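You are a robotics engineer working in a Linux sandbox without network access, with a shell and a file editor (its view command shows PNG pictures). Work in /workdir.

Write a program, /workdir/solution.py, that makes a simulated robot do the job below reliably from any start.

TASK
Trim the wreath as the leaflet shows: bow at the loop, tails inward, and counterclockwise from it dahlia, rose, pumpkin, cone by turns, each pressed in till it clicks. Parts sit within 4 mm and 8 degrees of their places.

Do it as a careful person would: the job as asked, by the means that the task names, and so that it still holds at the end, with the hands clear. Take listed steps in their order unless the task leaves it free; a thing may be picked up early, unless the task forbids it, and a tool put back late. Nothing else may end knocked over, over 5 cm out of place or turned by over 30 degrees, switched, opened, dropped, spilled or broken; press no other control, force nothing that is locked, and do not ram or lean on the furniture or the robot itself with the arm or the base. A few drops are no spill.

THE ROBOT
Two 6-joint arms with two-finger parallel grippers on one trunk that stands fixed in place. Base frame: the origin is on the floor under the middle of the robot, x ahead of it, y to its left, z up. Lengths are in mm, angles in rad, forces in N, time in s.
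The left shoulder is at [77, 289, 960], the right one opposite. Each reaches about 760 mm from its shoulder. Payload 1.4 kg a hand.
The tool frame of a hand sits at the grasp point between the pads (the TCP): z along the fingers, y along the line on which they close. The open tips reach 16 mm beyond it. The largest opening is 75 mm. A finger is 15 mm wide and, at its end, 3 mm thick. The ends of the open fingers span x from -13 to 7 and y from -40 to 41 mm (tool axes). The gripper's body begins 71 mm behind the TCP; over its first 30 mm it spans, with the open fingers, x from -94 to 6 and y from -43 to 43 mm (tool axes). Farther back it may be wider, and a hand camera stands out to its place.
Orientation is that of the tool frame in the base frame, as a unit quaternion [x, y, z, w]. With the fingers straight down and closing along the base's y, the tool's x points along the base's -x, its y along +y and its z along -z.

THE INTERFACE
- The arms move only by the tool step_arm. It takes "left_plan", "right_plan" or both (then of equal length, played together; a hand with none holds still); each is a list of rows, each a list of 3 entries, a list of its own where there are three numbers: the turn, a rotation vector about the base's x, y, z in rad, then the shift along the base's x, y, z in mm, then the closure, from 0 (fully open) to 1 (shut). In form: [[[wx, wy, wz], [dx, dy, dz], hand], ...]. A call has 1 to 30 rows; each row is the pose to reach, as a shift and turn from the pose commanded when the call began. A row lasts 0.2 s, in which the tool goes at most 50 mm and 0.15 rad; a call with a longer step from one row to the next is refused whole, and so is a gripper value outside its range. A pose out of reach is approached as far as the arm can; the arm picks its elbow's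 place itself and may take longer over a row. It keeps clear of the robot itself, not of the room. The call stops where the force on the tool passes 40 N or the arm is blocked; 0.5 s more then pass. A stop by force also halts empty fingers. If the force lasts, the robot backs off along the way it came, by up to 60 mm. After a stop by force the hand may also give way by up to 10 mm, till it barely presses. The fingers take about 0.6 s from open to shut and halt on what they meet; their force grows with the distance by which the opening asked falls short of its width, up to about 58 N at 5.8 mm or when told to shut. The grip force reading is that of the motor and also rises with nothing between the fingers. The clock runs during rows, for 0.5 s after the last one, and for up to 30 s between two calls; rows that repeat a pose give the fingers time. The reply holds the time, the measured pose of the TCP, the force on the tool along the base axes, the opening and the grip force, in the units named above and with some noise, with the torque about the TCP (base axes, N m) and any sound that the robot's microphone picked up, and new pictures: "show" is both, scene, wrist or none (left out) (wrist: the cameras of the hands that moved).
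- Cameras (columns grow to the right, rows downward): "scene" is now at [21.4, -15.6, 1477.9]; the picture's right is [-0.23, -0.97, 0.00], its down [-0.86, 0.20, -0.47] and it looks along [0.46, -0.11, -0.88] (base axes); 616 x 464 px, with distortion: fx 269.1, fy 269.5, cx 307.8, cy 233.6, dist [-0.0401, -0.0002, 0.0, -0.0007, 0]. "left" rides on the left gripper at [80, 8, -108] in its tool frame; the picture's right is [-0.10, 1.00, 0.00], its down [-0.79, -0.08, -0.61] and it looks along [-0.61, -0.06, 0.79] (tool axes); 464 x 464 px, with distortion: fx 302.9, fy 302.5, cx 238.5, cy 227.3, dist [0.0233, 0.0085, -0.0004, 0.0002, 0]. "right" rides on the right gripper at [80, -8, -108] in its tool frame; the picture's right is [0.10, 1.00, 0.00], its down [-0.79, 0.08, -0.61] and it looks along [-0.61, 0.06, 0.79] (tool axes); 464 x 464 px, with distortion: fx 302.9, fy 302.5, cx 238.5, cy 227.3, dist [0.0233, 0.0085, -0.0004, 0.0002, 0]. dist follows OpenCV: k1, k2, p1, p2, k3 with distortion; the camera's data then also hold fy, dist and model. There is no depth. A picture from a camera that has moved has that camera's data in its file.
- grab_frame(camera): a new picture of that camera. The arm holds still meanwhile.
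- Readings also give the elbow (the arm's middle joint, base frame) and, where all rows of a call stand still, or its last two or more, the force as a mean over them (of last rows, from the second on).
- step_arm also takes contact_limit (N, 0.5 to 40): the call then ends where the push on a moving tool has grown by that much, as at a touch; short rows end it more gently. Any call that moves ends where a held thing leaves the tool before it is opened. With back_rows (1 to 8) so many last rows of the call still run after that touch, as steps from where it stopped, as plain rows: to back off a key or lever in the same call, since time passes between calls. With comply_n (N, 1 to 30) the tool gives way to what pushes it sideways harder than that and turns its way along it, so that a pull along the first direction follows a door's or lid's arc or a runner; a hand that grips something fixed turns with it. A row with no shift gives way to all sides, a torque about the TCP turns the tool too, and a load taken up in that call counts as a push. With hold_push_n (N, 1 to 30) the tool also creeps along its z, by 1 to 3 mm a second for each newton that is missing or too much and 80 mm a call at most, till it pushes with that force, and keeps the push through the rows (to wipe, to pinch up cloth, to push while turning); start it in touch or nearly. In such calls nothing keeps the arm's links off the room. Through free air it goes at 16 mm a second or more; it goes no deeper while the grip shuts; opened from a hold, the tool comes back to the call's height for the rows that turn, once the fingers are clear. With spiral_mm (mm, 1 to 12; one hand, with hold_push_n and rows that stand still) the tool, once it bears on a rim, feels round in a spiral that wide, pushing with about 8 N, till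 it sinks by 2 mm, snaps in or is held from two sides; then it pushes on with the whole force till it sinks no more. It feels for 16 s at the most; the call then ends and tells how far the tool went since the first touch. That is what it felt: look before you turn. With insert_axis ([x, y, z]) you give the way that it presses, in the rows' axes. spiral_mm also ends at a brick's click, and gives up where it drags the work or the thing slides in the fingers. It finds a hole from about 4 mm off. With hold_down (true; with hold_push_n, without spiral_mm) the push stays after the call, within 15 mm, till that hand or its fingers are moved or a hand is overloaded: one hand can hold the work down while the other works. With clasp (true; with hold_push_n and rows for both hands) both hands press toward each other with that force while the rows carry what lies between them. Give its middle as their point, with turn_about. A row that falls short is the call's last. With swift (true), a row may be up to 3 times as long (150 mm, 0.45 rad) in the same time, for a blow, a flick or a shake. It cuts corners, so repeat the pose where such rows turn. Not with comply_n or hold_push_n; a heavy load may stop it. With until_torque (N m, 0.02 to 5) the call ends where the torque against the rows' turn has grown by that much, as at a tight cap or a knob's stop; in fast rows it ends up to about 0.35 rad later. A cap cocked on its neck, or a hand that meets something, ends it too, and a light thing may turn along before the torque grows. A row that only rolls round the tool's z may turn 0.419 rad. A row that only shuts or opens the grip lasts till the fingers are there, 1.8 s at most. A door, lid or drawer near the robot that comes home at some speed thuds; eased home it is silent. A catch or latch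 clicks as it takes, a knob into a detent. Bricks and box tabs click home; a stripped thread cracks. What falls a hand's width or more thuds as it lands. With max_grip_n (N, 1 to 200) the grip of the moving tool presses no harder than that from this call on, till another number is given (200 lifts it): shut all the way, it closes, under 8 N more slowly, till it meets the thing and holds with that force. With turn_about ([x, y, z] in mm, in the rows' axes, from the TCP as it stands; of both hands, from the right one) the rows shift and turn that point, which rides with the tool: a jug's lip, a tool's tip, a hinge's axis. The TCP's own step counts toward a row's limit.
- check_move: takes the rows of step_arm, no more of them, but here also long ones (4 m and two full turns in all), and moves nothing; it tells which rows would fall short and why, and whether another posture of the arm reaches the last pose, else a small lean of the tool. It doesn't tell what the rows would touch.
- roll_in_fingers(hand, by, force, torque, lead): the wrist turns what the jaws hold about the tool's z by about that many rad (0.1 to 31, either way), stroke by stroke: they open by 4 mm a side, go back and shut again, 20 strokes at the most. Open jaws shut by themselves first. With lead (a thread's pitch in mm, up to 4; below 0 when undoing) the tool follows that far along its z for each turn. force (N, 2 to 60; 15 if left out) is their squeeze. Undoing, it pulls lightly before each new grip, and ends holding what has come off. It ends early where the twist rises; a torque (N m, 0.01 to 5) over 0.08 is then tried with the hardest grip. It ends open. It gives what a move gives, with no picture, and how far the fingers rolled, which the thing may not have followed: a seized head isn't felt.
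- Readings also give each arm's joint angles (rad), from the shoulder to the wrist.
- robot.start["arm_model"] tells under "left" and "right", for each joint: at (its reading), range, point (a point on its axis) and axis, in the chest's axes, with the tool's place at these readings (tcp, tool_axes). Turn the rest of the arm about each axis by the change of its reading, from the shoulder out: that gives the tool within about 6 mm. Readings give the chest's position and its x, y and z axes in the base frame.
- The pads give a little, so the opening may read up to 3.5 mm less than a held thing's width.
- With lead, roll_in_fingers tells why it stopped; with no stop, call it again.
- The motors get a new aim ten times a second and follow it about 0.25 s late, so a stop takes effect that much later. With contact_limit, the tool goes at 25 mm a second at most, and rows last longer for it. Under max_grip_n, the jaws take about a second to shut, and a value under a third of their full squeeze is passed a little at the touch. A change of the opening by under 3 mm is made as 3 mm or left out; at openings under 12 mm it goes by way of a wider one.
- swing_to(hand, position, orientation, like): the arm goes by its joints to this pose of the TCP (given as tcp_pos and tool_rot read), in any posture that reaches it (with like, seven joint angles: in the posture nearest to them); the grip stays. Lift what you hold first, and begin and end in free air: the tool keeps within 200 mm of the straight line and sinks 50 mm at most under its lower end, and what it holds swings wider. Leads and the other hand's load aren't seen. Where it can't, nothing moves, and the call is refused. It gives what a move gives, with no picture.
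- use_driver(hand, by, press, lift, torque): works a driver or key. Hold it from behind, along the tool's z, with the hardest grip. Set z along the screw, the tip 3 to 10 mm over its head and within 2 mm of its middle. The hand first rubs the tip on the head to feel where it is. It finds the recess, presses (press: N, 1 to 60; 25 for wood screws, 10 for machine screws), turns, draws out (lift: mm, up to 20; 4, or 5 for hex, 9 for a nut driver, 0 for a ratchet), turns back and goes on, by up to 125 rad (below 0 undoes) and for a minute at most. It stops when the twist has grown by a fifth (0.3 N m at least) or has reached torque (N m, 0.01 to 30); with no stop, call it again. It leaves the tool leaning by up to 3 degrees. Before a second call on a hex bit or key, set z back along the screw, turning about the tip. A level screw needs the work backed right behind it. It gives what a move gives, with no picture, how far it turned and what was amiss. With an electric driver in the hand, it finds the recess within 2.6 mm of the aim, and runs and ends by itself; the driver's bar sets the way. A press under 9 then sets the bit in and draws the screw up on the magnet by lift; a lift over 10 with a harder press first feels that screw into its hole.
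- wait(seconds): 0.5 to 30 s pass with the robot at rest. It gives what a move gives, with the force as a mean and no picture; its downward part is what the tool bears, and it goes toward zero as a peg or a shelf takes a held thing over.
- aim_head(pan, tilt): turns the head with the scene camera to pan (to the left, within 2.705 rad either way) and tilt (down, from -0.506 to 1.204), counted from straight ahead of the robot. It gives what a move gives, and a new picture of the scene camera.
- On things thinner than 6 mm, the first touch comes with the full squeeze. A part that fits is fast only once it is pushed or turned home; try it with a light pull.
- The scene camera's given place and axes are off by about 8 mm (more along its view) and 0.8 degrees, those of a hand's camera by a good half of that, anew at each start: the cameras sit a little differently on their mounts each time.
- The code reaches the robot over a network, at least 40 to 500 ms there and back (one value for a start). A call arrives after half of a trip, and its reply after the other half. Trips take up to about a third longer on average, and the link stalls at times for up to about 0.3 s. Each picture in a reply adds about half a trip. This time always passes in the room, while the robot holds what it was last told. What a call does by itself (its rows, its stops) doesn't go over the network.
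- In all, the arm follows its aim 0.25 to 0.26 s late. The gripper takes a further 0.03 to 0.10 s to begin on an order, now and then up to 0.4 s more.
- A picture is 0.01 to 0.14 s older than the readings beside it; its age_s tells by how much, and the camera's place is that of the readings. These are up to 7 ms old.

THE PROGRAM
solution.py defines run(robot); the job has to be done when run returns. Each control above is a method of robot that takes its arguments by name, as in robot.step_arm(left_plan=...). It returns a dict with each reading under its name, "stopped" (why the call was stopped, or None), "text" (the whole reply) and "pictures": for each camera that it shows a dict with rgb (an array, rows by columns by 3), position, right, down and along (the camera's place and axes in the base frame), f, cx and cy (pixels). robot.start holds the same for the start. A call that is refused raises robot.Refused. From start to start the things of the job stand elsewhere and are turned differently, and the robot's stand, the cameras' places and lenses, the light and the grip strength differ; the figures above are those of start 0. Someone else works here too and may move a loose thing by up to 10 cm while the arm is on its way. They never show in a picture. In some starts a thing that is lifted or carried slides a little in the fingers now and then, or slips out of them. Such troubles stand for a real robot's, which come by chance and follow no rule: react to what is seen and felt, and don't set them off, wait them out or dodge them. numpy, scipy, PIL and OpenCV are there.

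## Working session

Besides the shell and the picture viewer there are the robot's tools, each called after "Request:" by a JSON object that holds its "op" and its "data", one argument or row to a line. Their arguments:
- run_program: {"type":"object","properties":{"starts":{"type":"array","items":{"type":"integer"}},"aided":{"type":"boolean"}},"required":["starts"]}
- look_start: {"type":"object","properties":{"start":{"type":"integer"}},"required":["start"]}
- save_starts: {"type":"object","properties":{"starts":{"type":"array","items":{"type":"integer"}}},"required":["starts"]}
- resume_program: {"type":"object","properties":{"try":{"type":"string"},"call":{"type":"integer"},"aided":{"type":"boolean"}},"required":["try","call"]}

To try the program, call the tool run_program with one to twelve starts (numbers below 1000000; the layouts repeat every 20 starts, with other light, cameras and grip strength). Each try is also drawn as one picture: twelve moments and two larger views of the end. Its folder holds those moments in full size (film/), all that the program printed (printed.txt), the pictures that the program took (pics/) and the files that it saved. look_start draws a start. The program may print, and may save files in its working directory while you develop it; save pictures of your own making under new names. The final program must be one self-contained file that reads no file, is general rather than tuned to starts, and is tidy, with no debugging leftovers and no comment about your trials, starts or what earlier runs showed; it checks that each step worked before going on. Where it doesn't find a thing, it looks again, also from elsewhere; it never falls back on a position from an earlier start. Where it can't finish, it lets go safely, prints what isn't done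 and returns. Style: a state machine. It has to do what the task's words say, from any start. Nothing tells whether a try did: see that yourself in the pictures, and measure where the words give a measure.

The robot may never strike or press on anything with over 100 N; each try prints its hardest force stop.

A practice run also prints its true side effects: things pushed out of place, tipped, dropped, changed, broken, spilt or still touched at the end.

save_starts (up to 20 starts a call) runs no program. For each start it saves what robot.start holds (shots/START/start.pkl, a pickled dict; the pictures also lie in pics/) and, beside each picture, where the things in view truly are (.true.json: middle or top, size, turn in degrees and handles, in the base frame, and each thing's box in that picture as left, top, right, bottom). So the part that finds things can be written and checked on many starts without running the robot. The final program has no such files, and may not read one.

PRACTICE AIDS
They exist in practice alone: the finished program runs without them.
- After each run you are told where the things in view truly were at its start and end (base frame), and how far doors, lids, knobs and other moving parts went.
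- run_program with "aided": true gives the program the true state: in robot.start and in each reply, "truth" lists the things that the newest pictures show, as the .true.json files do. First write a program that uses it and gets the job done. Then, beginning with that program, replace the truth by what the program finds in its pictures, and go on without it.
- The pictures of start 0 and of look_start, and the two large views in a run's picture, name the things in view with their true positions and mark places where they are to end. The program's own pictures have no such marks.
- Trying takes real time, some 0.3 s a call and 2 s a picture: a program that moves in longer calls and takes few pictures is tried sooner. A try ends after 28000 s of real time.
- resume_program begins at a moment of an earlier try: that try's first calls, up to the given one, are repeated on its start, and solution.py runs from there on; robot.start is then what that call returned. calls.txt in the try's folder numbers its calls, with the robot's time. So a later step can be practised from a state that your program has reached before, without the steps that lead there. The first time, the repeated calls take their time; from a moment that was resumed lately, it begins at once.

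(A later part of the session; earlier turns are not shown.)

Request:
{"op": "run_program", "data": {
  "starts": [103,109,113,102,107,111,104,116,115,119,105,112],
  "aided": true
}}

```text
start 103: the program ran to its end; ended at 2884 s after 1576 calls; force stops 0; side effects: none; picture: runs/027_start103/film.png
truly, at the start (base frame, mm): wreath ring middle [431.0, 20.0, 749.0], turned -90.0 degrees; dahlia pick middle [343.0, -342.0, 754.0], turned 83.0 degrees; rose pick middle [317.0, 412.0, 751.0], turned -111.0 degrees; pumpkin pick middle [534.0, -450.0, 758.0], turned -43.0 degrees; cone pick middle [210.0, 319.0, 760.0], turned -146.0 degrees; dahlia pick middle [569.0, 294.0, 762.0], turned 12.0 degrees; rose pick middle [427.0, 416.0, 764.0], turned 178.0 degrees; pumpkin pick middle [343.0, -153.0, 762.0], turned 131.0 degrees; cone pick middle [275.0, -215.0, 781.0], turned -90.0 degrees; rose pick middle [438.0, 256.0, 770.0], turned -90.0 degrees; pumpkin pick middle [211.0, 262.0, 762.0], turned 103.0 degrees; cone pick middle [557.0, 412.0, 759.0], turned 16.0 degrees; dahlia pick middle [253.0, -389.0, 762.0], turned 53.0 degrees; rose pick middle [358.0, 256.0, 770.0], turned -90.0 degrees; pumpkin pick middle [602.0, -279.0, 758.0], turned 98.0 degrees; cone pick middle [435.0, -295.0, 781.0], turned -90.0 degrees
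truly, at the end (base frame, mm): wreath ring middle [426.0, 19.0, 749.0], turned -90.0 degrees; dahlia pick middle [264.0, -5.0, 766.0], turned 75.0 degrees; rose pick middle [332.0, 109.0, 768.0], turned -117.0 degrees; pumpkin pick middle [313.0, -90.0, 774.0], turned -149.0 degrees; cone pick middle [403.0, 137.0, 779.0], turned -148.0 degrees; dahlia pick middle [356.0, 151.0, 766.0], turned -73.0 degrees; rose pick middle [477.0, 109.0, 768.0], turned 94.0 degrees; pumpkin pick middle [452.0, 153.0, 774.0], turned 99.0 degrees; cone pick middle [364.0, -92.0, 779.0], turned 149.0 degrees; dahlia pick middle [528.0, 93.0, 766.0], turned -14.0 degrees; rose pick middle [305.0, -42.0, 768.0], turned -168.0 degrees; pumpkin pick middle [495.0, -91.0, 774.0], turned 81.0 degrees; cone pick middle [289.0, 39.0, 779.0], turned 53.0 degrees; dahlia pick middle [403.0, -124.0, 766.0], turned -154.0 degrees; rose pick middle [447.0, -94.0, 768.0], turned -157.0 degrees; pumpkin pick middle [282.0, 89.0, 774.0], turned -120.0 degrees
Setback: no rose is where one seemed to be.
17 of 17 parts have clicked home.

start 109: the program ran to its end; ended at 2493 s after 1420 calls; force stops 0; side effects: none; picture: runs/027_start109/film.png
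truly, at the start (base frame, mm): wreath ring middle [508.0, -20.0, 749.0], turned -92.0 degrees; dahlia pick middle [456.0, -346.0, 768.0], turned -90.0 degrees; rose pick middle [329.0, 198.0, 764.0], turned -11.0 degrees; cone pick middle [375.0, 285.0, 781.0], turned -90.0 degrees; dahlia pick middle [536.0, 284.0, 768.0], turned -90.0 degrees; rose pick middle [618.0, 206.0, 770.0], turned -90.0 degrees; pumpkin pick middle [516.0, -222.0, 759.0], turned -108.0 degrees; cone pick middle [387.0, -459.0, 760.0], turned 165.0 degrees; dahlia pick middle [616.0, -346.0, 768.0], turned -90.0 degrees; rose pick middle [445.0, 362.0, 764.0], turned 35.0 degrees; pumpkin pick middle [376.0, 366.0, 758.0], turned 58.0 degrees; cone pick middle [615.0, 285.0, 781.0], turned -90.0 degrees; dahlia pick middle [321.0, -350.0, 762.0], turned 82.0 degrees; rose pick middle [752.0, 221.0, 764.0], turned -97.0 degrees; pumpkin pick middle [690.0, -205.0, 758.0], turned 76.0 degrees; cone pick middle [536.0, -387.0, 768.0], turned 54.0 degrees
truly, at the end (base frame, mm): wreath ring middle [500.0, -12.0, 749.0], turned -91.0 degrees; dahlia pick middle [603.0, 60.0, 766.0], turned 3.0 degrees; rose pick middle [558.0, 81.0, 768.0], turned -66.0 degrees; pumpkin pick middle [357.0, 61.0, 774.0], turned -173.0 degrees; cone pick middle [480.0, 106.0, 779.0], turned -131.0 degrees; dahlia pick middle [433.0, 121.0, 766.0], turned -76.0 degrees; rose pick middle [379.0, -70.0, 768.0], turned -132.0 degrees; pumpkin pick middle [386.0, -119.0, 774.0], turned -130.0 degrees; cone pick middle [436.0, -122.0, 779.0], turned 94.0 degrees; dahlia pick middle [340.0, -35.0, 766.0], turned -92.0 degrees; rose pick middle [408.0, 81.0, 768.0], turned -91.0 degrees; pumpkin pick middle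 [529.0, 121.0, 774.0], turned 87.0 degrees; cone pick middle [363.0, 10.0, 779.0], turned 169.0 degrees; dahlia pick middle [476.0, -153.0, 766.0], turned 16.0 degrees; rose pick middle [518.0, -127.0, 768.0], turned -174.0 degrees; pumpkin pick middle [567.0, -124.0, 774.0], turned -57.0 degrees
Setback: the cone didn't find its hole.
17 of 17 parts have clicked home.

start 113: the program ran to its end; ended at 2254 s after 1426 calls; force stops 0; side effects: none; picture: runs/027_start113/film.png
truly, at the start (base frame, mm): wreath ring middle [531.0, -30.0, 749.0], turned -90.0 degrees; dahlia pick middle [534.0, -381.0, 762.0], turned 63.0 degrees; rose pick middle [336.0, 280.0, 764.0], turned 167.0 degrees; pumpkin pick middle [679.0, -481.0, 758.0], turned -83.0 degrees; cone pick middle [389.0, 349.0, 760.0], turned -64.0 degrees; dahlia pick middle [536.0, 284.0, 768.0], turned -90.0 degrees; rose pick middle [666.0, 194.0, 764.0], turned -18.0 degrees; pumpkin pick middle [435.0, -431.0, 758.0], turned 102.0 degrees; cone pick middle [375.0, -265.0, 781.0], turned -90.0 degrees; rose pick middle [746.0, 263.0, 764.0], turned 129.0 degrees; pumpkin pick middle [450.0, 353.0, 758.0], turned -159.0 degrees; cone pick middle [606.0, 329.0, 763.0], turned 112.0 degrees; dahlia pick middle [376.0, -346.0, 768.0], turned -90.0 degrees; rose pick middle [458.0, 206.0, 770.0], turned -90.0 degrees; pumpkin pick middle [573.0, -214.0, 758.0], turned 18.0 degrees; cone pick middle [365.0, -470.0, 762.0], turned -25.0 degrees
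truly, at the end (base frame, mm): wreath ring middle [528.0, -31.0, 749.0], turned -90.0 degrees; dahlia pick middle [505.0, -173.0, 766.0], turned 133.0 degrees; rose pick middle [402.0, -90.0, 768.0], turned 51.0 degrees; pumpkin pick middle [416.0, -140.0, 774.0], turned 91.0 degrees; cone pick middle [391.0, -11.0, 779.0], turned 117.0 degrees; dahlia pick middle [628.0, 42.0, 766.0], turned -152.0 degrees; rose pick middle [433.0, 59.0, 768.0], turned -107.0 degrees; pumpkin pick middle [598.0, -140.0, 774.0], turned 116.0 degrees; cone pick middle [467.0, -142.0, 779.0], turned 174.0 degrees; dahlia pick middle [367.0, -58.0, 766.0], turned -154.0 degrees; rose pick middle [578.0, 60.0, 768.0], turned 94.0 degrees; pumpkin pick middle [553.0, 103.0, 774.0], turned 54.0 degrees; cone pick middle [609.0, -91.0, 779.0], turned 122.0 degrees; dahlia pick middle [457.0, 100.0, 766.0], turned -103.0 degrees; rose pick middle [549.0, -144.0, 768.0], turned -159.0 degrees; pumpkin pick middle [384.0, 39.0, 774.0], turned -104.0 degrees
17 of 17 parts have clicked home.

start 102: the program ran to its end; ended at 2720 s after 1468 calls; force stops 0; side effects: none; picture: runs/027_start102/film.png
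truly, at the start (base frame, mm): wreath ring middle [440.0, 11.0, 749.0], turned -96.0 degrees; dahlia pick middle [254.0, -413.0, 762.0], turned 8.0 degrees; rose pick middle [354.0, 388.0, 764.0], turned 46.0 degrees; pumpkin pick middle [464.0, -453.0, 758.0], turned 165.0 degrees; cone pick middle [239.0, 381.0, 762.0], turned -172.0 degrees; dahlia pick middle [436.0, 334.0, 768.0], turned -90.0 degrees; rose pick middle [504.0, 383.0, 764.0], turned 147.0 degrees; pumpkin pick middle [355.0, -215.0, 776.0], turned -90.0 degrees; cone pick middle [401.0, -466.0, 760.0], turned -31.0 degrees; dahlia pick middle [516.0, -296.0, 768.0], turned -90.0 degrees; rose pick middle [593.0, 255.0, 764.0], turned -43.0 degrees; pumpkin pick middle [275.0, 255.0, 776.0], turned -90.0 degrees; cone pick middle [561.0, 356.0, 760.0], turned 147.0 degrees; dahlia pick middle [267.0, -336.0, 762.0], turned -72.0 degrees; rose pick middle [358.0, 256.0, 770.0], turned -90.0 degrees; pumpkin pick middle [601.0, -262.0, 758.0], turned -98.0 degrees
truly, at the end (base frame, mm): wreath ring middle [436.0, 11.0, 749.0], turned -95.0 degrees; dahlia pick middle [273.0, 1.0, 766.0], turned -159.0 degrees; rose pick middle [351.0, 108.0, 768.0], turned -149.0 degrees; pumpkin pick middle [300.0, 95.0, 774.0], turned -124.0 degrees; cone pick middle [511.0, -57.0, 779.0], turned -32.0 degrees; dahlia pick middle [379.0, 149.0, 766.0], turned -148.0 degrees; rose pick middle [441.0, -101.0, 768.0], turned 55.0 degrees; pumpkin pick middle [314.0, -86.0, 774.0], turned -73.0 degrees; cone pick middle [302.0, 44.0, 779.0], turned -7.0 degrees; dahlia pick middle [545.0, 74.0, 766.0], turned -42.0 degrees; rose pick middle [500.0, 100.0, 768.0], turned -60.0 degrees; pumpkin pick middle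 [475.0, 142.0, 774.0], turned -61.0 degrees; cone pick middle [426.0, 130.0, 779.0], turned -127.0 degrees; dahlia pick middle [402.0, -129.0, 766.0], turned -77.0 degrees; rose pick middle [310.0, -38.0, 768.0], turned -171.0 degrees; pumpkin pick middle [494.0, -105.0, 774.0], turned -166.0 degrees
17 of 17 parts have clicked home.

start 107: the program ran to its end; ended at 2422 s after 1397 calls; force stops 0; side effects: none; picture: runs/027_start107/film.png
truly, at the start (base frame, mm): wreath ring middle [508.0, 75.0, 749.0], turned -90.0 degrees; dahlia pick middle [486.0, -315.0, 754.0], turned -126.0 degrees; rose pick middle [496.0, 464.0, 764.0], turned 158.0 degrees; pumpkin pick middle [510.0, -114.0, 758.0], turned 20.0 degrees; cone pick middle [357.0, 449.0, 761.0], turned 153.0 degrees; rose pick middle [737.0, 446.0, 764.0], turned 131.0 degrees; pumpkin pick middle [430.0, -321.0, 758.0], turned 54.0 degrees; cone pick middle [375.0, -165.0, 781.0], turned -90.0 degrees; dahlia pick middle [616.0, -246.0, 768.0], turned -90.0 degrees; rose pick middle [538.0, 306.0, 770.0], turned -90.0 degrees; pumpkin pick middle [375.0, 305.0, 776.0], turned -90.0 degrees; cone pick middle [615.0, 385.0, 781.0], turned -90.0 degrees; dahlia pick middle [376.0, -246.0, 768.0], turned -90.0 degrees; rose pick middle [458.0, 306.0, 770.0], turned -90.0 degrees; cone pick middle [744.0, -201.0, 762.0], turned -157.0 degrees; ribbon bow middle [604.0, -351.0, 759.0], turned -82.0 degrees
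truly, at the end (base frame, mm): wreath ring middle [500.0, 73.0, 749.0], turned -89.0 degrees; dahlia pick middle [478.0, -70.0, 766.0], turned 180.0 degrees; rose pick middle [549.0, 165.0, 768.0], turned 79.0 degrees; pumpkin pick middle [570.0, -36.0, 774.0], turned -31.0 degrees; cone pick middle [362.0, 91.0, 779.0], turned 47.0 degrees; dahlia pick middle [599.0, 149.0, 766.0], turned 66.0 degrees; rose pick middle [402.0, 158.0, 768.0], turned 164.0 degrees; pumpkin pick middle [355.0, 141.0, 774.0], turned -165.0 degrees; cone pick middle [439.0, -39.0, 779.0], turned -83.0 degrees; dahlia pick middle [341.0, 47.0, 766.0], turned -4.0 degrees; rose pick middle [523.0, -39.0, 768.0], turned -125.0 degrees; pumpkin pick middle [524.0, 207.0, 774.0], turned 153.0 degrees; cone pick middle [476.0, 191.0, 779.0], turned -80.0 degrees; dahlia pick middle [427.0, 203.0, 766.0], turned -123.0 degrees; rose pick middle [380.0, 10.0, 768.0], turned -160.0 degrees; pumpkin pick middle [389.0, -37.0, 774.0], turned 96.0 degrees
17 of 17 parts have clicked home.

start 111: the program ran to its end; ended at 2774 s after 1603 calls; force stops 0; side effects: none; picture: runs/027_start111/film.png
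truly, at the start (base frame, mm): wreath ring middle [431.0, 70.0, 749.0], turned -90.0 degrees; rose pick middle [358.0, 386.0, 770.0], turned -90.0 degrees; pumpkin pick middle [581.0, -160.0, 758.0], turned -132.0 degrees; cone pick middle [259.0, 486.0, 759.0], turned 44.0 degrees; dahlia pick middle [426.0, 439.0, 753.0], turned -20.0 degrees; rose pick middle [507.0, 433.0, 764.0], turned -28.0 degrees; pumpkin pick middle [355.0, -165.0, 776.0], turned -90.0 degrees; cone pick middle [294.0, -332.0, 760.0], turned 131.0 degrees; dahlia pick middle [516.0, -246.0, 768.0], turned -90.0 degrees; rose pick middle [224.0, 372.0, 764.0], turned 62.0 degrees; pumpkin pick middle [230.0, 303.0, 759.0], turned 24.0 degrees; dahlia pick middle [243.0, -218.0, 762.0], turned -33.0 degrees; rose pick middle [358.0, 306.0, 770.0], turned -90.0 degrees; pumpkin pick middle [561.0, -210.0, 758.0], turned 92.0 degrees; cone pick middle [226.0, -145.0, 761.0], turned -121.0 degrees; ribbon bow middle [414.0, -346.0, 761.0], turned 64.0 degrees
truly, at the end (base frame, mm): wreath ring middle [428.0, 69.0, 749.0], turned -90.0 degrees; dahlia pick middle [266.0, 44.0, 766.0], turned 141.0 degrees; rose pick middle [484.0, 158.0, 768.0], turned -161.0 degrees; pumpkin pick middle [497.0, -42.0, 774.0], turned 179.0 degrees; cone pick middle [406.0, 187.0, 779.0], turned 179.0 degrees; dahlia pick middle [359.0, 200.0, 766.0], turned -119.0 degrees; rose pick middle [331.0, 156.0, 768.0], turned 142.0 degrees; pumpkin pick middle [315.0, -39.0, 774.0], turned -67.0 degrees; cone pick middle [366.0, -42.0, 779.0], turned 97.0 degrees; dahlia pick middle [531.0, 141.0, 766.0], turned -56.0 degrees; rose pick middle [446.0, -40.0, 768.0], turned -19.0 degrees; pumpkin pick middle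 [455.0, 203.0, 774.0], turned 80.0 degrees; cone pick middle [291.0, 89.0, 779.0], turned 40.0 degrees; dahlia pick middle [406.0, -75.0, 766.0], turned -111.0 degrees; rose pick middle [305.0, 7.0, 768.0], turned 162.0 degrees; pumpkin pick middle [284.0, 139.0, 774.0], turned 120.0 degrees
Setback: the fingers missed the rose.
Setback: the fingers missed the bow.
Setback: the fingers missed the bow.
17 of 17 parts have clicked home.

start 104: the program ran to its end; ended at 2265 s after 1398 calls; force stops 0; side effects: none; picture: runs/027_start104/film.png
truly, at the start (base frame, mm): wreath ring middle [482.0, -26.0, 749.0], turned -82.0 degrees; dahlia pick middle [748.0, -344.0, 762.0], turned -44.0 degrees; rose pick middle [292.0, 362.0, 764.0], turned 111.0 degrees; pumpkin pick middle [275.0, -400.0, 758.0], turned 14.0 degrees; cone pick middle [482.0, 367.0, 760.0], turned 21.0 degrees; dahlia pick middle [486.0, 284.0, 768.0], turned -90.0 degrees; rose pick middle [581.0, 359.0, 764.0], turned -24.0 degrees; pumpkin pick middle [405.0, -265.0, 776.0], turned -90.0 degrees; cone pick middle [352.0, -415.0, 760.0], turned -111.0 degrees; rose pick middle [642.0, 252.0, 764.0], turned -29.0 degrees; pumpkin pick middle [325.0, 205.0, 776.0], turned -90.0 degrees; cone pick middle [565.0, 285.0, 781.0], turned -90.0 degrees; dahlia pick middle [375.0, -466.0, 762.0], turned 180.0 degrees; rose pick middle [408.0, 206.0, 770.0], turned -90.0 degrees; pumpkin pick middle [642.0, -321.0, 758.0], turned 109.0 degrees; cone pick middle [485.0, -345.0, 781.0], turned -90.0 degrees
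truly, at the end (base frame, mm): wreath ring middle [479.0, -25.0, 749.0], turned -81.0 degrees; dahlia pick middle [568.0, 64.0, 766.0], turned -28.0 degrees; rose pick middle [516.0, -129.0, 768.0], turned -44.0 degrees; pumpkin pick middle [326.0, 22.0, 774.0], turned -163.0 degrees; cone pick middle [438.0, 88.0, 779.0], turned -129.0 degrees; dahlia pick middle [390.0, 95.0, 766.0], turned -77.0 degrees; rose pick middle [520.0, 75.0, 768.0], turned -97.0 degrees; pumpkin pick middle [385.0, -149.0, 774.0], turned -71.0 degrees; cone pick middle [341.0, -27.0, 779.0], turned -60.0 degrees; dahlia pick middle [325.0, -73.0, 766.0], turned 25.0 degrees; rose pick middle [369.0, -100.0, 768.0], turned -76.0 degrees; pumpkin pick middle [483.0, 112.0, 774.0], turned -61.0 degrees; cone pick middle [568.0, -72.0, 779.0], turned 171.0 degrees; dahlia pick middle [481.0, -168.0, 766.0], turned -39.0 degrees; rose pick middle [368.0, 46.0, 768.0], turned 139.0 degrees; pumpkin pick middle [565.0, -122.0, 774.0], turned 98.0 degrees
Setback: the pumpkin has slid in the fingers.
17 of 17 parts have clicked home.

start 116: the program ran to its end; ended at 3156 s after 1748 calls; force stops 0; side effects: none; picture: runs/027_start116/film.png
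truly, at the start (base frame, mm): wreath ring middle [537.0, 66.0, 749.0], turned -93.0 degrees; dahlia pick middle [456.0, -246.0, 768.0], turned -90.0 degrees; rose pick middle [442.0, 471.0, 764.0], turned 45.0 degrees; pumpkin pick middle [717.0, -150.0, 758.0], turned 97.0 degrees; cone pick middle [302.0, 431.0, 761.0], turned 115.0 degrees; dahlia pick middle [756.0, 462.0, 762.0], turned 104.0 degrees; rose pick middle [695.0, 327.0, 764.0], turned 47.0 degrees; pumpkin pick middle [350.0, -357.0, 758.0], turned 130.0 degrees; cone pick middle [375.0, -165.0, 781.0], turned -90.0 degrees; rose pick middle [538.0, 306.0, 770.0], turned -90.0 degrees; pumpkin pick middle [533.0, 448.0, 758.0], turned -69.0 degrees; cone pick middle [615.0, 385.0, 781.0], turned -90.0 degrees; dahlia pick middle [376.0, -246.0, 768.0], turned -90.0 degrees; rose pick middle [458.0, 306.0, 770.0], turned -90.0 degrees; pumpkin pick middle [540.0, -395.0, 758.0], turned 102.0 degrees; cone pick middle [535.0, -245.0, 781.0], turned -90.0 degrees
truly, at the end (base frame, mm): wreath ring middle [524.0, 59.0, 749.0], turned -94.0 degrees; dahlia pick middle [631.0, 125.0, 766.0], turned -26.0 degrees; rose pick middle [585.0, 150.0, 768.0], turned -45.0 degrees; pumpkin pick middle [404.0, -41.0, 774.0], turned -157.0 degrees; cone pick middle [389.0, 89.0, 779.0], turned 29.0 degrees; dahlia pick middle [462.0, 197.0, 766.0], turned 118.0 degrees; rose pick middle [396.0, 12.0, 768.0], turned -2.0 degrees; pumpkin pick middle [385.0, 140.0, 774.0], turned -173.0 degrees; cone pick middle [454.0, -47.0, 779.0], turned -84.0 degrees; dahlia pick middle [491.0, -80.0, 766.0], turned 72.0 degrees; rose pick middle [537.0, -54.0, 768.0], turned -129.0 degrees; pumpkin pick middle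 [559.0, 191.0, 774.0], turned 44.0 degrees; cone pick middle [510.0, 178.0, 779.0], turned -84.0 degrees; dahlia pick middle [362.0, 48.0, 766.0], turned 50.0 degrees; rose pick middle [436.0, 158.0, 768.0], turned -72.0 degrees; pumpkin pick middle [585.0, -56.0, 774.0], turned 177.0 degrees
Setback: the dahlia didn't find its hole.
Setback: the right hand didn't get through.
Setback: the right hand didn't get to its rest.
Setback: the pumpkin didn't find its hole.
17 of 17 parts have clicked home.

start 115: the program ran to its end; ended at 2270 s after 1409 calls; force stops 0; side effects: none; picture: runs/027_start115/film.png
truly, at the start (base frame, mm): wreath ring middle [495.0, 36.0, 749.0], turned -93.0 degrees; dahlia pick middle [406.0, -296.0, 768.0], turned -90.0 degrees; rose pick middle [419.0, 390.0, 764.0], turned 154.0 degrees; cone pick middle [286.0, 367.0, 759.0], turned -75.0 degrees; dahlia pick middle [560.0, 417.0, 762.0], turned -171.0 degrees; rose pick middle [632.0, 328.0, 764.0], turned 179.0 degrees; pumpkin pick middle [578.0, -157.0, 762.0], turned 35.0 degrees; cone pick middle [260.0, -254.0, 760.0], turned 176.0 degrees; dahlia pick middle [623.0, -283.0, 762.0], turned 33.0 degrees; rose pick middle [488.0, 256.0, 770.0], turned -90.0 degrees; pumpkin pick middle [252.0, 299.0, 762.0], turned 173.0 degrees; cone pick middle [705.0, 337.0, 759.0], turned 114.0 degrees; dahlia pick middle [322.0, -422.0, 762.0], turned 92.0 degrees; rose pick middle [408.0, 256.0, 770.0], turned -90.0 degrees; pumpkin pick middle [589.0, -341.0, 758.0], turned 70.0 degrees; cone pick middle [485.0, -295.0, 781.0], turned -90.0 degrees
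truly, at the end (base frame, mm): wreath ring middle [490.0, 34.0, 749.0], turned -92.0 degrees; dahlia pick middle [595.0, 102.0, 766.0], turned -103.0 degrees; rose pick middle [501.0, -78.0, 768.0], turned 66.0 degrees; pumpkin pick middle [373.0, -69.0, 774.0], turned -71.0 degrees; cone pick middle [354.0, 60.0, 779.0], turned 144.0 degrees; dahlia pick middle [424.0, 171.0, 766.0], turned 103.0 degrees; rose pick middle [548.0, 120.0, 768.0], turned 164.0 degrees; pumpkin pick middle [522.0, 167.0, 774.0], turned -63.0 degrees; cone pick middle [424.0, -74.0, 779.0], turned 110.0 degrees; dahlia pick middle [328.0, 17.0, 766.0], turned 94.0 degrees; rose pick middle [367.0, -22.0, 768.0], turned -166.0 degrees; pumpkin pick middle [349.0, 111.0, 774.0], turned -147.0 degrees; cone pick middle [473.0, 153.0, 779.0], turned -139.0 degrees; dahlia pick middle [461.0, -108.0, 766.0], turned -176.0 degrees; rose pick middle [399.0, 130.0, 768.0], turned -76.0 degrees; pumpkin pick middle [554.0, -79.0, 774.0], turned 19.0 degrees
17 of 17 parts have clicked home.

start 119: the program ran to its end; ended at 2595 s after 1490 calls; force stops 0; side effects: none; picture: runs/027_start119/film.png
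truly, at the start (base frame, mm): wreath ring middle [481.0, 52.0, 749.0], turned 88.0 degrees; dahlia pick middle [671.0, -253.0, 762.0], turned 163.0 degrees; rose pick middle [408.0, 386.0, 770.0], turned -90.0 degrees; pumpkin pick middle [485.0, -165.0, 776.0], turned -90.0 degrees; cone pick middle [325.0, 385.0, 781.0], turned -90.0 degrees; dahlia pick middle [655.0, 395.0, 762.0], turned -137.0 degrees; rose pick middle [568.0, 306.0, 770.0], turned -90.0 degrees; pumpkin pick middle [468.0, -403.0, 758.0], turned 81.0 degrees; cone pick middle [325.0, -165.0, 781.0], turned -90.0 degrees; dahlia pick middle [293.0, -394.0, 762.0], turned 92.0 degrees; rose pick middle [488.0, 306.0, 770.0], turned -90.0 degrees; pumpkin pick middle [325.0, 305.0, 776.0], turned -90.0 degrees; cone pick middle [670.0, 269.0, 760.0], turned -42.0 degrees; dahlia pick middle [282.0, -279.0, 762.0], turned -89.0 degrees; rose pick middle [537.0, 470.0, 764.0], turned -130.0 degrees; pumpkin pick middle [638.0, -177.0, 758.0], turned -40.0 degrees
truly, at the end (base frame, mm): wreath ring middle [479.0, 54.0, 749.0], turned 88.0 degrees; dahlia pick middle [506.0, 194.0, 766.0], turned -172.0 degrees; rose pick middle [425.0, -37.0, 768.0], turned -145.0 degrees; pumpkin pick middle [448.0, -79.0, 774.0], turned 151.0 degrees; cone pick middle [545.0, 162.0, 779.0], turned -58.0 degrees; dahlia pick middle [640.0, 72.0, 766.0], turned -174.0 degrees; rose pick middle [576.0, -40.0, 768.0], turned -133.0 degrees; pumpkin pick middle [596.0, 158.0, 774.0], turned -148.0 degrees; cone pick middle [497.0, -64.0, 779.0], turned -54.0 degrees; dahlia pick middle [374.0, -16.0, 766.0], turned -175.0 degrees; rose pick middle [607.0, 107.0, 768.0], turned -150.0 degrees; pumpkin pick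 middle [414.0, 167.0, 774.0], turned -11.0 degrees; cone pick middle [615.0, 29.0, 779.0], turned 68.0 degrees; dahlia pick middle [544.0, -83.0, 766.0], turned -135.0 degrees; rose pick middle [468.0, 166.0, 768.0], turned -116.0 degrees; pumpkin pick middle [620.0, -21.0, 774.0], turned 167.0 degrees
17 of 17 parts have clicked home.

start 105: the program ran to its end; ended at 2831 s after 1434 calls; force stops 0; side effects: none; picture: runs/027_start105/film.png
truly, at the start (base frame, mm): wreath ring middle [481.0, 20.0, 749.0], turned -90.0 degrees; dahlia pick middle [330.0, -332.0, 762.0], turned 114.0 degrees; rose pick middle [408.0, 336.0, 770.0], turned -90.0 degrees; pumpkin pick middle [746.0, -294.0, 758.0], turned 14.0 degrees; cone pick middle [272.0, 341.0, 762.0], turned -88.0 degrees; dahlia pick middle [360.0, 414.0, 762.0], turned -88.0 degrees; rose pick middle [615.0, 243.0, 764.0], turned 132.0 degrees; pumpkin pick middle [465.0, -444.0, 758.0], turned 98.0 degrees; cone pick middle [325.0, -215.0, 781.0], turned -90.0 degrees; dahlia pick middle [566.0, -296.0, 768.0], turned -90.0 degrees; rose pick middle [488.0, 256.0, 770.0], turned -90.0 degrees; pumpkin pick middle [271.0, 236.0, 762.0], turned -145.0 degrees; dahlia pick middle [358.0, -419.0, 762.0], turned 140.0 degrees; rose pick middle [583.0, 422.0, 764.0], turned -22.0 degrees; pumpkin pick middle [420.0, -416.0, 759.0], turned -125.0 degrees; cone pick middle [642.0, -197.0, 760.0], turned 126.0 degrees
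truly, at the end (base frame, mm): wreath ring middle [476.0, 17.0, 749.0], turned -89.0 degrees; dahlia pick middle [317.0, -10.0, 766.0], turned -60.0 degrees; rose pick middle [531.0, 106.0, 768.0], turned -173.0 degrees; pumpkin pick middle [332.0, 86.0, 774.0], turned 155.0 degrees; cone pick middle [453.0, 135.0, 779.0], turned -73.0 degrees; dahlia pick middle [403.0, 150.0, 766.0], turned 127.0 degrees; rose pick middle [375.0, 107.0, 768.0], turned 45.0 degrees; pumpkin pick middle [546.0, -92.0, 774.0], turned 9.0 degrees; cone pick middle [557.0, -43.0, 779.0], turned -129.0 degrees; dahlia pick middle [578.0, 92.0, 766.0], turned -21.0 degrees; rose pick middle [499.0, -95.0, 768.0], turned -121.0 degrees; pumpkin pick middle [501.0, 151.0, 774.0], turned 172.0 degrees; cone pick middle [339.0, 36.0, 779.0], turned 157.0 degrees; dahlia pick middle [454.0, -126.0, 766.0], turned 173.0 degrees; rose pick middle [357.0, -41.0, 768.0], turned -87.0 degrees; pumpkin pick middle [365.0, -92.0, 774.0], turned -155.0 degrees
Setback: no rose is where one seemed to be.
17 of 17 parts have clicked home.

start 112: the program ran to its end; ended at 2427 s after 1311 calls; force stops 0; side effects: none; picture: runs/027_start112/film.png
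truly, at the start (base frame, mm): wreath ring middle [431.0, 70.0, 749.0], turned -89.0 degrees; dahlia pick middle [356.0, -246.0, 768.0], turned -90.0 degrees; rose pick middle [486.0, 458.0, 764.0], turned -69.0 degrees; pumpkin pick middle [723.0, -231.0, 758.0], turned -31.0 degrees; cone pick middle [246.0, 431.0, 762.0], turned -152.0 degrees; dahlia pick middle [355.0, 306.0, 768.0], turned 45.0 degrees; rose pick middle [518.0, 306.0, 770.0], turned -90.0 degrees; pumpkin pick middle [629.0, -202.0, 758.0], turned -32.0 degrees; cone pick middle [275.0, -165.0, 781.0], turned -90.0 degrees; dahlia pick middle [516.0, -246.0, 768.0], turned -90.0 degrees; rose pick middle [438.0, 306.0, 770.0], turned -90.0 degrees; pumpkin pick middle [275.0, 305.0, 776.0], turned -90.0 degrees; cone pick middle [605.0, 276.0, 760.0], turned -69.0 degrees; dahlia pick middle [543.0, -372.0, 762.0], turned -67.0 degrees; pumpkin pick middle [482.0, -421.0, 758.0], turned -36.0 degrees; cone pick middle [264.0, -351.0, 759.0], turned 73.0 degrees
truly, at the end (base frame, mm): wreath ring middle [421.0, 69.0, 749.0], turned -90.0 degrees; dahlia pick middle [523.0, 140.0, 766.0], turned -127.0 degrees; rose pick middle [478.0, 158.0, 768.0], turned -150.0 degrees; pumpkin pick middle [308.0, -39.0, 774.0], turned 63.0 degrees; cone pick middle [285.0, 90.0, 779.0], turned 5.0 degrees; dahlia pick middle [350.0, 202.0, 766.0], turned 120.0 degrees; rose pick middle [299.0, 8.0, 768.0], turned 177.0 degrees; pumpkin pick middle [490.0, -42.0, 774.0], turned -93.0 degrees; cone pick middle [359.0, -42.0, 779.0], turned 138.0 degrees; dahlia pick middle [261.0, 46.0, 766.0], turned 39.0 degrees; rose pick middle [442.0, -45.0, 768.0], turned -146.0 degrees; pumpkin pick middle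 [448.0, 202.0, 774.0], turned -74.0 degrees; cone pick middle [400.0, 187.0, 779.0], turned 141.0 degrees; dahlia pick middle [400.0, -74.0, 766.0], turned -71.0 degrees; rose pick middle [322.0, 159.0, 768.0], turned 73.0 degrees; pumpkin pick middle [278.0, 140.0, 774.0], turned -165.0 degrees
17 of 17 parts have clicked home.
```

```bash
cd /workdir; python3 dev/sum.py 027; ls runs/027_start116 | head -30; ls runs/027_start116/film
```

```text
027_start102 done 17 pecks 12111111111181171 | choose #1463 t 2711.50 cpu 213 mb 213 18:37:51
   #744 pumpkin r(467,-448) t59/57 s1697 Gr2.63/1312 I(63,1) h7 c0.44 sl26.4 SET p1 F14.00 pumpkin r(303,97) t0/0 s1746 TAMP DONE F22.00
   #834 cone l(566,365) t91/89 s2102 Gl1.18/1507 I(102,1) PASS1.53 I(59,1) PASS0.13 I(62,1) h4 c0.01 sl25.2 SET p8 F28.00 cone l(429,132) t0/0 s2028 TAMP DONE F22.00
   #1014 cone r(647,-336) t90/89 s1857 Gr2.08/522 I(104,1) PASS1.35 I(59,2) PASS0.04 I(83,1) h12 c0.02 sl27.1 DONE p1 F22.00
   #1130 cone r(396,-469) t90/89 s2129 Gr4.11/266 I(52,1) PASS0.07 I(70,1) h8 c0.02 sl29.4 DONE p1 F22.00
   #1214 cone l(234,388) t97/98 s1549 Gl1.10/54 I(69,1) PASS0.41 I(85,1) h16 c0.17 sl34.0 DONE p7 F22.00
   #1333 bow r(405,-342) t3/None s3445 Gr2.09/3459 I(51,1) I(88,0) PASS1.37 I(91,0) h0 c1.07 sl41.5 SET p1 F22.00 bow l(546,4) t0/None s4094 TAMP DONE F22.00
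027_start103 done 17 pecks 11121111111113111 | choose #1573 t 2878.30 cpu 215 mb 213 18:38:52
   #200 dahlia r(350,-354) t64/58 s798 Gr1.00/304 I(31,4) I(88,1) PASS1.38 I(35,2) PASS0.36 I(92,1) h9 c0.24 sl44.8 DONE p1 F22.00
   #329 dahlia r(572,-224) t57/59 s1048 Gr1.38/486 I(86,1) PASS1.61 I(37,2) I(80,2) PASS0.46 I(98,1) h1 c0.38 sl47.2 DONE p2 F22.00
   #644 rose l(207,349) t96/0 s-156 <no rose is where one seemed to be  #648>
   #719 pumpkin r(532,-457) t59/57 s1707 Gr2.15/1343 I(57,2) I(117,1) PASS1.54 I(52,1) PASS0.22 I(88,1) h11 c0.12 sl31.9 DONE p1 F22.00
   #1019 pumpkin r(607,-282) t66/66 s1879 Gr1.26/1440 I(95,1) PASS1.74 I(46,1) PASS0.39 I(89,1) h7 c0.30 sl36.8 SET p1 F14.00 pumpkin r(289,84) t0/0 s1783 TAMP DONE F22.00
   #1444 bow r(375,-424) t25/None s3016 Gr2.22/2893 I(64,1) PASS2.46 I(53,1) PASS1.06 I(65,0) h0 c0.53 sl10.4 DONE p1 F22.00
027_start104 done 17 pecks 11111111111111111 | choose #1394 t 2258.70 cpu 197 mb 214 18:30:38
   #557 pumpkin r(403,-265) t0/0 s1796 Gr0.20/1709 I(57,1) h11 c0.13 sl13.0 <the pumpkin has slid in the fingers  #603> I(68,1) h11 c0.16 sl13.9 DONE p1 F22.00
   #716 pumpkin r(644,-318) t59/60 s2172 Gr1.50/1638 I(122,1) PASS1.55 I(38,1) PASS0.22 I(73,1) h15 c0.17 sl18.5 DONE p1 F22.00
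   #960 cone l(472,374) t97/96 s2471 Gl1.25/1409 I(120,1) PASS1.42 I(42,1) PASS0.11 I(71,1) h4 c0.01 sl22.0 DONE p1 F22.00
   #1227 bow r(470,-489) t2/None s3830 Gr2.33/895 I(59,0) I(118,0) PASS2.84 I(37,0) PASS1.48 I(77,0) h0 c0.96 sl32.6 SET p1 F22.00 bow r(583,-5) t0/None s3549 TAMP DONE F22.00
027_start105 done 17 pecks 12111111111111111 | choose #1430 t 2822.70 cpu 194 mb 213 18:37:20
   #503 rose r(236,-282) t0/0 s-263 <no rose is where one seemed to be  #506>
   #643 pumpkin r(465,-454) t58/57 s2077 Gr3.49/1652 I(83,1) PASS1.79 I(64,1) PASS0.40 I(78,1) h15 c0.20 sl31.9 DONE p1 F22.00
   #760 pumpkin r(745,-310) t58/57 s1696 Gr3.72/1189 I(64,1) h7 c0.23 sl30.8 SET p1 F14.00 pumpkin r(337,80) t0/0 s1645 TAMP DONE F22.00
   #939 cone r(649,-202) t89/0 s2891 Gr1.11/1724 I(115,1) PASS1.60 I(59,1) PASS0.22 I(85,1) h12 c0.03 sl33.4 DONE p1 F22.00
   #1310 bow r(627,-402) t24/None s2995 Gr2.90/3303 I(68,0) PASS3.07 I(69,1) h0 c1.01 sl47.6 SET p1 F22.00 bow l(588,7) t0/None s3797 TAMP DONE F22.00
027_start107 done 17 pecks 11111111111111121 | choose #1393 t 2415.00 cpu 190 mb 212 18:32:31
   #82 dahlia r(480,-304) t62/60 s990 Gr2.14/699 I(37,3) I(84,2) PASS1.72 I(23,2) PASS0.37 I(94,1) h13 c0.39 sl46.7 DONE p1 F22.00
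   #661 pumpkin r(754,-307) t60/57 s1425 Gr3.13/1722 I(57,2) I(88,1) h11 c0.41 sl0.0 DONE p1 F22.00
   #735 pumpkin r(511,-106) t58/59 s1514 Gr1.47/1630 I(115,1) PASS1.59 I(36,1) PASS0.26 I(88,1) h15 c0.17 sl34.6 DONE p1 F22.00
   #855 pumpkin r(433,-322) t59/57 s1891 Gr0.58/1127 I(95,1) h7 c0.46 sl38.0 SET p1 F14.00 pumpkin r(355,144) t0/0 s1776 TAMP DONE F22.00
   #1008 cone r(739,-191) t99/0 s2071 Gr2.64/1983 I(67,2) I(108,1) PASS1.53 I(49,1) PASS0.20 I(97,1) h16 c0.13 sl38.3 DONE p1 F22.00
   #1278 bow r(623,-350) t35/None s3042 Gr2.93/1772 I(106,0) PASS2.02 I(69,0) h0 c0.89 sl40.0 SET p1 F22.00 bow l(607,78) t1/None s3751 TAMP DONE F22.00
027_start109 done 17 pecks 11111211211211111 | choose #1416 t 2486.10 cpu 187 mb 214 18:34:11
   #704 pumpkin l(388,358) t57/57 s1725 Gl0.92/1091 I(58,1) h3 c0.77 sl31.7 SET p1 F22.00 pumpkin l(540,115) t0/0 s1776 TAMP DONE F22.00
   #788 pumpkin r(718,-423) t58/57 s1941 Gr3.38/1783 I(88,1) PASS1.40 I(66,1) PASS0.17 I(69,1) h7 c0.16 sl16.1 DONE p2 F22.00
   #970 cone r(398,-455) t96/95 s2239 Gr1.21/1293 I(122,1) PASS1.44 I(62,2) PASS0.21 I(84,1) h12 c0.03 sl33.2 DONE p1 F22.00
   #1148 cone r(551,-397) t90/0 s2190 Gr2.82/1587 I(50,1) PASS1.27 I(74,1) h16 c0.42 sl41.9 <the cone didn't find its hole  #1218> I(77,1) I(134,1) h16 c0.47 sl46.7 DONE p1 F22.00
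   #1326 bow r(593,-508) t3/None s3927 Gr2.61/4362 I(72,0) h0 c0.89 sl19.8 SET p1 F22.00 bow r(621,-17) t0/None s3448 TAMP DONE F22.00
027_start111 done 17 pecks 31111121111111111 | choose #1599 t 2767.70 cpu 223 mb 213 18:39:21
   #279 dahlia l(424,453) t56/60 s796 Gl0.69/232 I(88,1) h5 c1.27 sl47.8 SET p1 F18.20 dahlia l(361,208) t0/0 s473 TAMP DONE F22.00
   #542 rose l(229,379) t0/0 s860 Gl0.86/978 <the fingers missed the rose  #554>
   #567 rose l(228,416) t61/68 s868 Gl1.32/372 I(91,1) PASS1.48 I(34,1) PASS0.33 I(88,1) h14 c0.07 sl39.9 DONE p1 F22.00
   #763 pumpkin l(231,305) t56/57 s1805 Gl3.24/1085 I(33,1) PASS1.65 I(42,2) PASS0.39 I(67,1) h3 c0.12 sl27.9 DONE p1 F22.00
   #1158 cone r(302,-321) t90/89 s2578 Gr1.16/1271 I(121,1) PASS1.36 I(43,2) I(47,2) PASS0.05 I(89,1) h12 c0.01 sl29.7 DONE p1 F22.00
   #1375 bow r(403,-332) t1/None s3076 Gr1.98/2930 <the fingers missed the bow  #1387>
   #1404 bow r(323,-384) t34/None s4168 Gr1.71/2057 I(27,0) I(86,0) PASS2.92 I(55,2) PASS1.51 <the fingers missed the bow  #1484> I(62,1) PASS1.38 I(85,0) h0 c0.82 sl38.9 SET p1 F22.00 bow r(539,75) t0/None s3280 TAMP DONE F22.00
027_start112 done 17 pecks 12111112121111211 | choose #1307 t 2420.00 cpu 196 mb 214 18:33:02
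   #764 pumpkin r(466,-425) t58/60 s1792 Gr3.67/1769 I(120,1) PASS2.27 I(36,1) PASS0.88 I(68,1) h7 c0.65 sl22.4 DONE p1 F22.00
   #945 cone l(587,269) t95/95 s2089 Gl1.54/2093 I(72,2) I(136,1) PASS1.43 I(72,1) PASS0.12 I(84,1) h4 c0.06 sl36.3 DONE p1 F22.00
   #1214 bow r(422,-342) t0/None s3672 Gr1.70/3354 I(68,0) h0 c0.89 sl26.1 SET p1 F22.00 bow r(519,66) t1/None s3691 TAMP DONE F22.00
027_start113 done 17 pecks 21111111111311111 | choose #1422 t 2247.30 cpu 184 mb 214 18:29:44
   #89 dahlia r(522,-390) t0/0 s610 Gr0.38/750 I(75,2) h13 c0.64 sl27.4 SET p2 F22.00 dahlia r(497,-180) t0/0 s666 TAMP DONE F22.00
   #819 pumpkin l(443,351) t52/60 s1665 Gl1.49/1121 I(88,1) PASS1.35 I(56,1) PASS0.22 I(56,1) h3 c0.13 sl17.0 DONE p3 F22.00
   #1276 bow r(530,-490) t24/None s2332 Gr3.57/1463 I(65,1) PASS2.53 I(24,0) PASS1.23 I(74,0) h0 c0.96 sl31.5 SET p1 F22.00 bow r(629,-39) t0/None s3411 TAMP DONE F22.00
027_start115 done 17 pecks 11111111121111131 | choose #1405 t 2263.90 cpu 188 mb 214 18:28:48
   #622 pumpkin r(597,-336) t59/59 s1724 Gr2.24/1647 I(103,1) PASS1.67 I(72,1) PASS0.35 I(68,1) h15 c0.09 sl17.6 DONE p2 F22.00
   #1145 cone l(715,345) t83/82 s2872 Gl1.60/1801 I(101,1) PASS1.45 I(38,1) PASS0.13 I(71,1) h4 c0.01 sl20.7 DONE p3 F22.00
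   #1277 bow r(454,-405) t1/None s3111 Gr2.76/1701 I(35,0) I(81,0) PASS1.92 I(55,0) h0 c1.04 sl33.6 SET p1 F22.00 bow l(603,34) t1/None s3654 TAMP DONE F22.00
027_start116 done 17 pecks 11131111319212141 | choose #1744 t 3148.60 cpu 205 mb 213 18:46:49
   #265 dahlia r(457,-241) t0/0 s462 Gr0.94/227 I(98,1) h1 c0.76 sl49.5 <the dahlia didn't find its hole  #305> I(96,1) I(149,1) h1 c0.73 sl49.3 SET p3 F19.60 {#420 stopped in row 14 (right hand): the arm was blocked; the commanded pose is now the measure} <the right hand didn't get through  #419>
   #421 {#422 stopped in row 17 (right hand): the arm was blocked; the commanded pose is now the measure} <the right hand didn't get to its rest  #421>
   #509 <BOARD MOVED [6.2 5.8 0. ] #509> rose l(451,474) t0/0 s1586 Gl0.12/906 I(90,1) h2 c0.11 sl40.5 DONE p1 F22.00
   #567 <BOARD MOVED [7.2 5.2 0. ] #567> rose l(704,330) t0/0 s1811 Gl0.33/922 I(83,1) h10 c0.26 sl44.8 DONE p1 F22.00
   #629 <BOARD MOVED [6.9 4.5 0. ] #629> rose l(540,308) t0/0 s1297 Gl0.24/273 I(93,1) h14 c0.20 sl42.3 DONE p1 F22.00
   #684 <BOARD MOVED [7.6 4.3 0. ] #684> pumpkin l(535,450) t60/60 s1621 Gl2.23/1920 I(54,2) I(77,1) h7 c1.75 sl0.0 <the pumpkin didn't find its hole  #736> <BOARD MOVED [7.6 4.  0. ] #792> I(53,1) I(84,1) PASS1.39 I(61,1) PASS0.25 I(78,1) h3 c0.18 sl30.9 DONE p3 F22.00
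   #897 <BOARD MOVED [7.  4.2 0. ] #897> pumpkin r(726,-148) t58/57 s2026 Gr1.71/1624 I(115,1) PASS1.52 I(50,1) PASS0.23 I(89,1) h11 c0.13 sl33.1 DONE p1 F22.00
   #1014 <BOARD MOVED [8.7 4.4 0. ] #1014> pumpkin r(548,-392) t60/60 s1929 Gr5.48/1446 I(72,1) PASS1.71 I(64,1) PASS0.59 I(89,1) h15 c0.16 sl35.9 DONE p10 F22.00
   #1455 cone l(315,438) t99/99 s2787 Gl1.15/1394 I(105,1) PASS1.45 I(48,1) PASS0.16 I(89,1) h8 c0.06 sl31.4 DONE p4 F22.00
   #1590 bow r(479,-326) t34/None s3490 Gr2.60/2101 I(53,0) I(85,0) PASS2.58 I(24,0) PASS1.26 I(98,0) h0 c0.91 sl40.6 SET p1 F22.00 bow r(640,57) t0/None s2902 TAMP DONE F22.00
027_start119 done 17 pecks 14111111131211111 | choose #1487 t 2589.00 cpu 201 mb 213 18:35:29
   #282 dahlia l(652,401) t0/0 s1047 Gl0.33/446 I(80,1) h9 c0.78 sl39.5 SET p1 F22.00 dahlia l(641,74) t0/0 s677 TAMP DONE F22.00
   #742 pumpkin r(636,-174) t58/57 s1401 Gr1.89/1814 I(62,2) I(111,1) PASS1.71 I(59,1) PASS0.57 I(87,1) h7 c0.24 sl35.4 DONE p1 F22.00
   #878 pumpkin r(475,-404) t63/57 s831 Gr2.79/308 I(94,1) PASS4.04 I(29,1) PASS2.63 I(96,1) h11 c2.20 sl43.9 {#993 stopped in row 14 (right hand): the arm was blocked (hand on something outside); the comma} SET p2 F22.40 pumpkin r(599,160) t0/0 s1559 TAMP DONE F22.00
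   #1028 <BOARD MOVED [6.3 5.1 0. ] #1028> cone r(327,-164) t0/0 s2037 Gr0.05/1493 I(92,1) h4 c0.02 sl29.2 DONE p1 F22.00
   #1229 cone l(662,267) t90/89 s1781 Gl3.04/718 I(124,1) PASS1.45 I(69,1) PASS0.37 I(74,1) h8 c0.29 sl38.4 DONE p1 F22.00
   #1350 bow r(442,-334) t34/None s4117 Gr1.51/1929 I(54,1) I(97,0) PASS1.42 I(91,0) PASS0.11 I(55,0) I(100,0) h0 c0.06 sl0.0 DONE p1 F22.00
calls.txt
dev.txt
film
film.png
fits
log.pk
pics
printed.txt
solution.py
state1014.pk
state1017.pk
state1025.pk
state1040.pk
state1050.pk
state1068.pk
state1080.pk
state1098.pk
state1112.pk
state115.pk
state1180.pk
state1183.pk
state1191.pk
state1207.pk
state1217.pk
state123.pk
state1242.pk
state1245.pk
state1265.pk
state1281.pk
state1290.pk
00_0s.png
01_105s.png
02_217s.png
03_479s.png
04_791s.png
05_1047s.png
06_1390s.png
07_1811s.png
08_2140s.png
09_2498s.png
10_2764s.png
11_3156s.png
```

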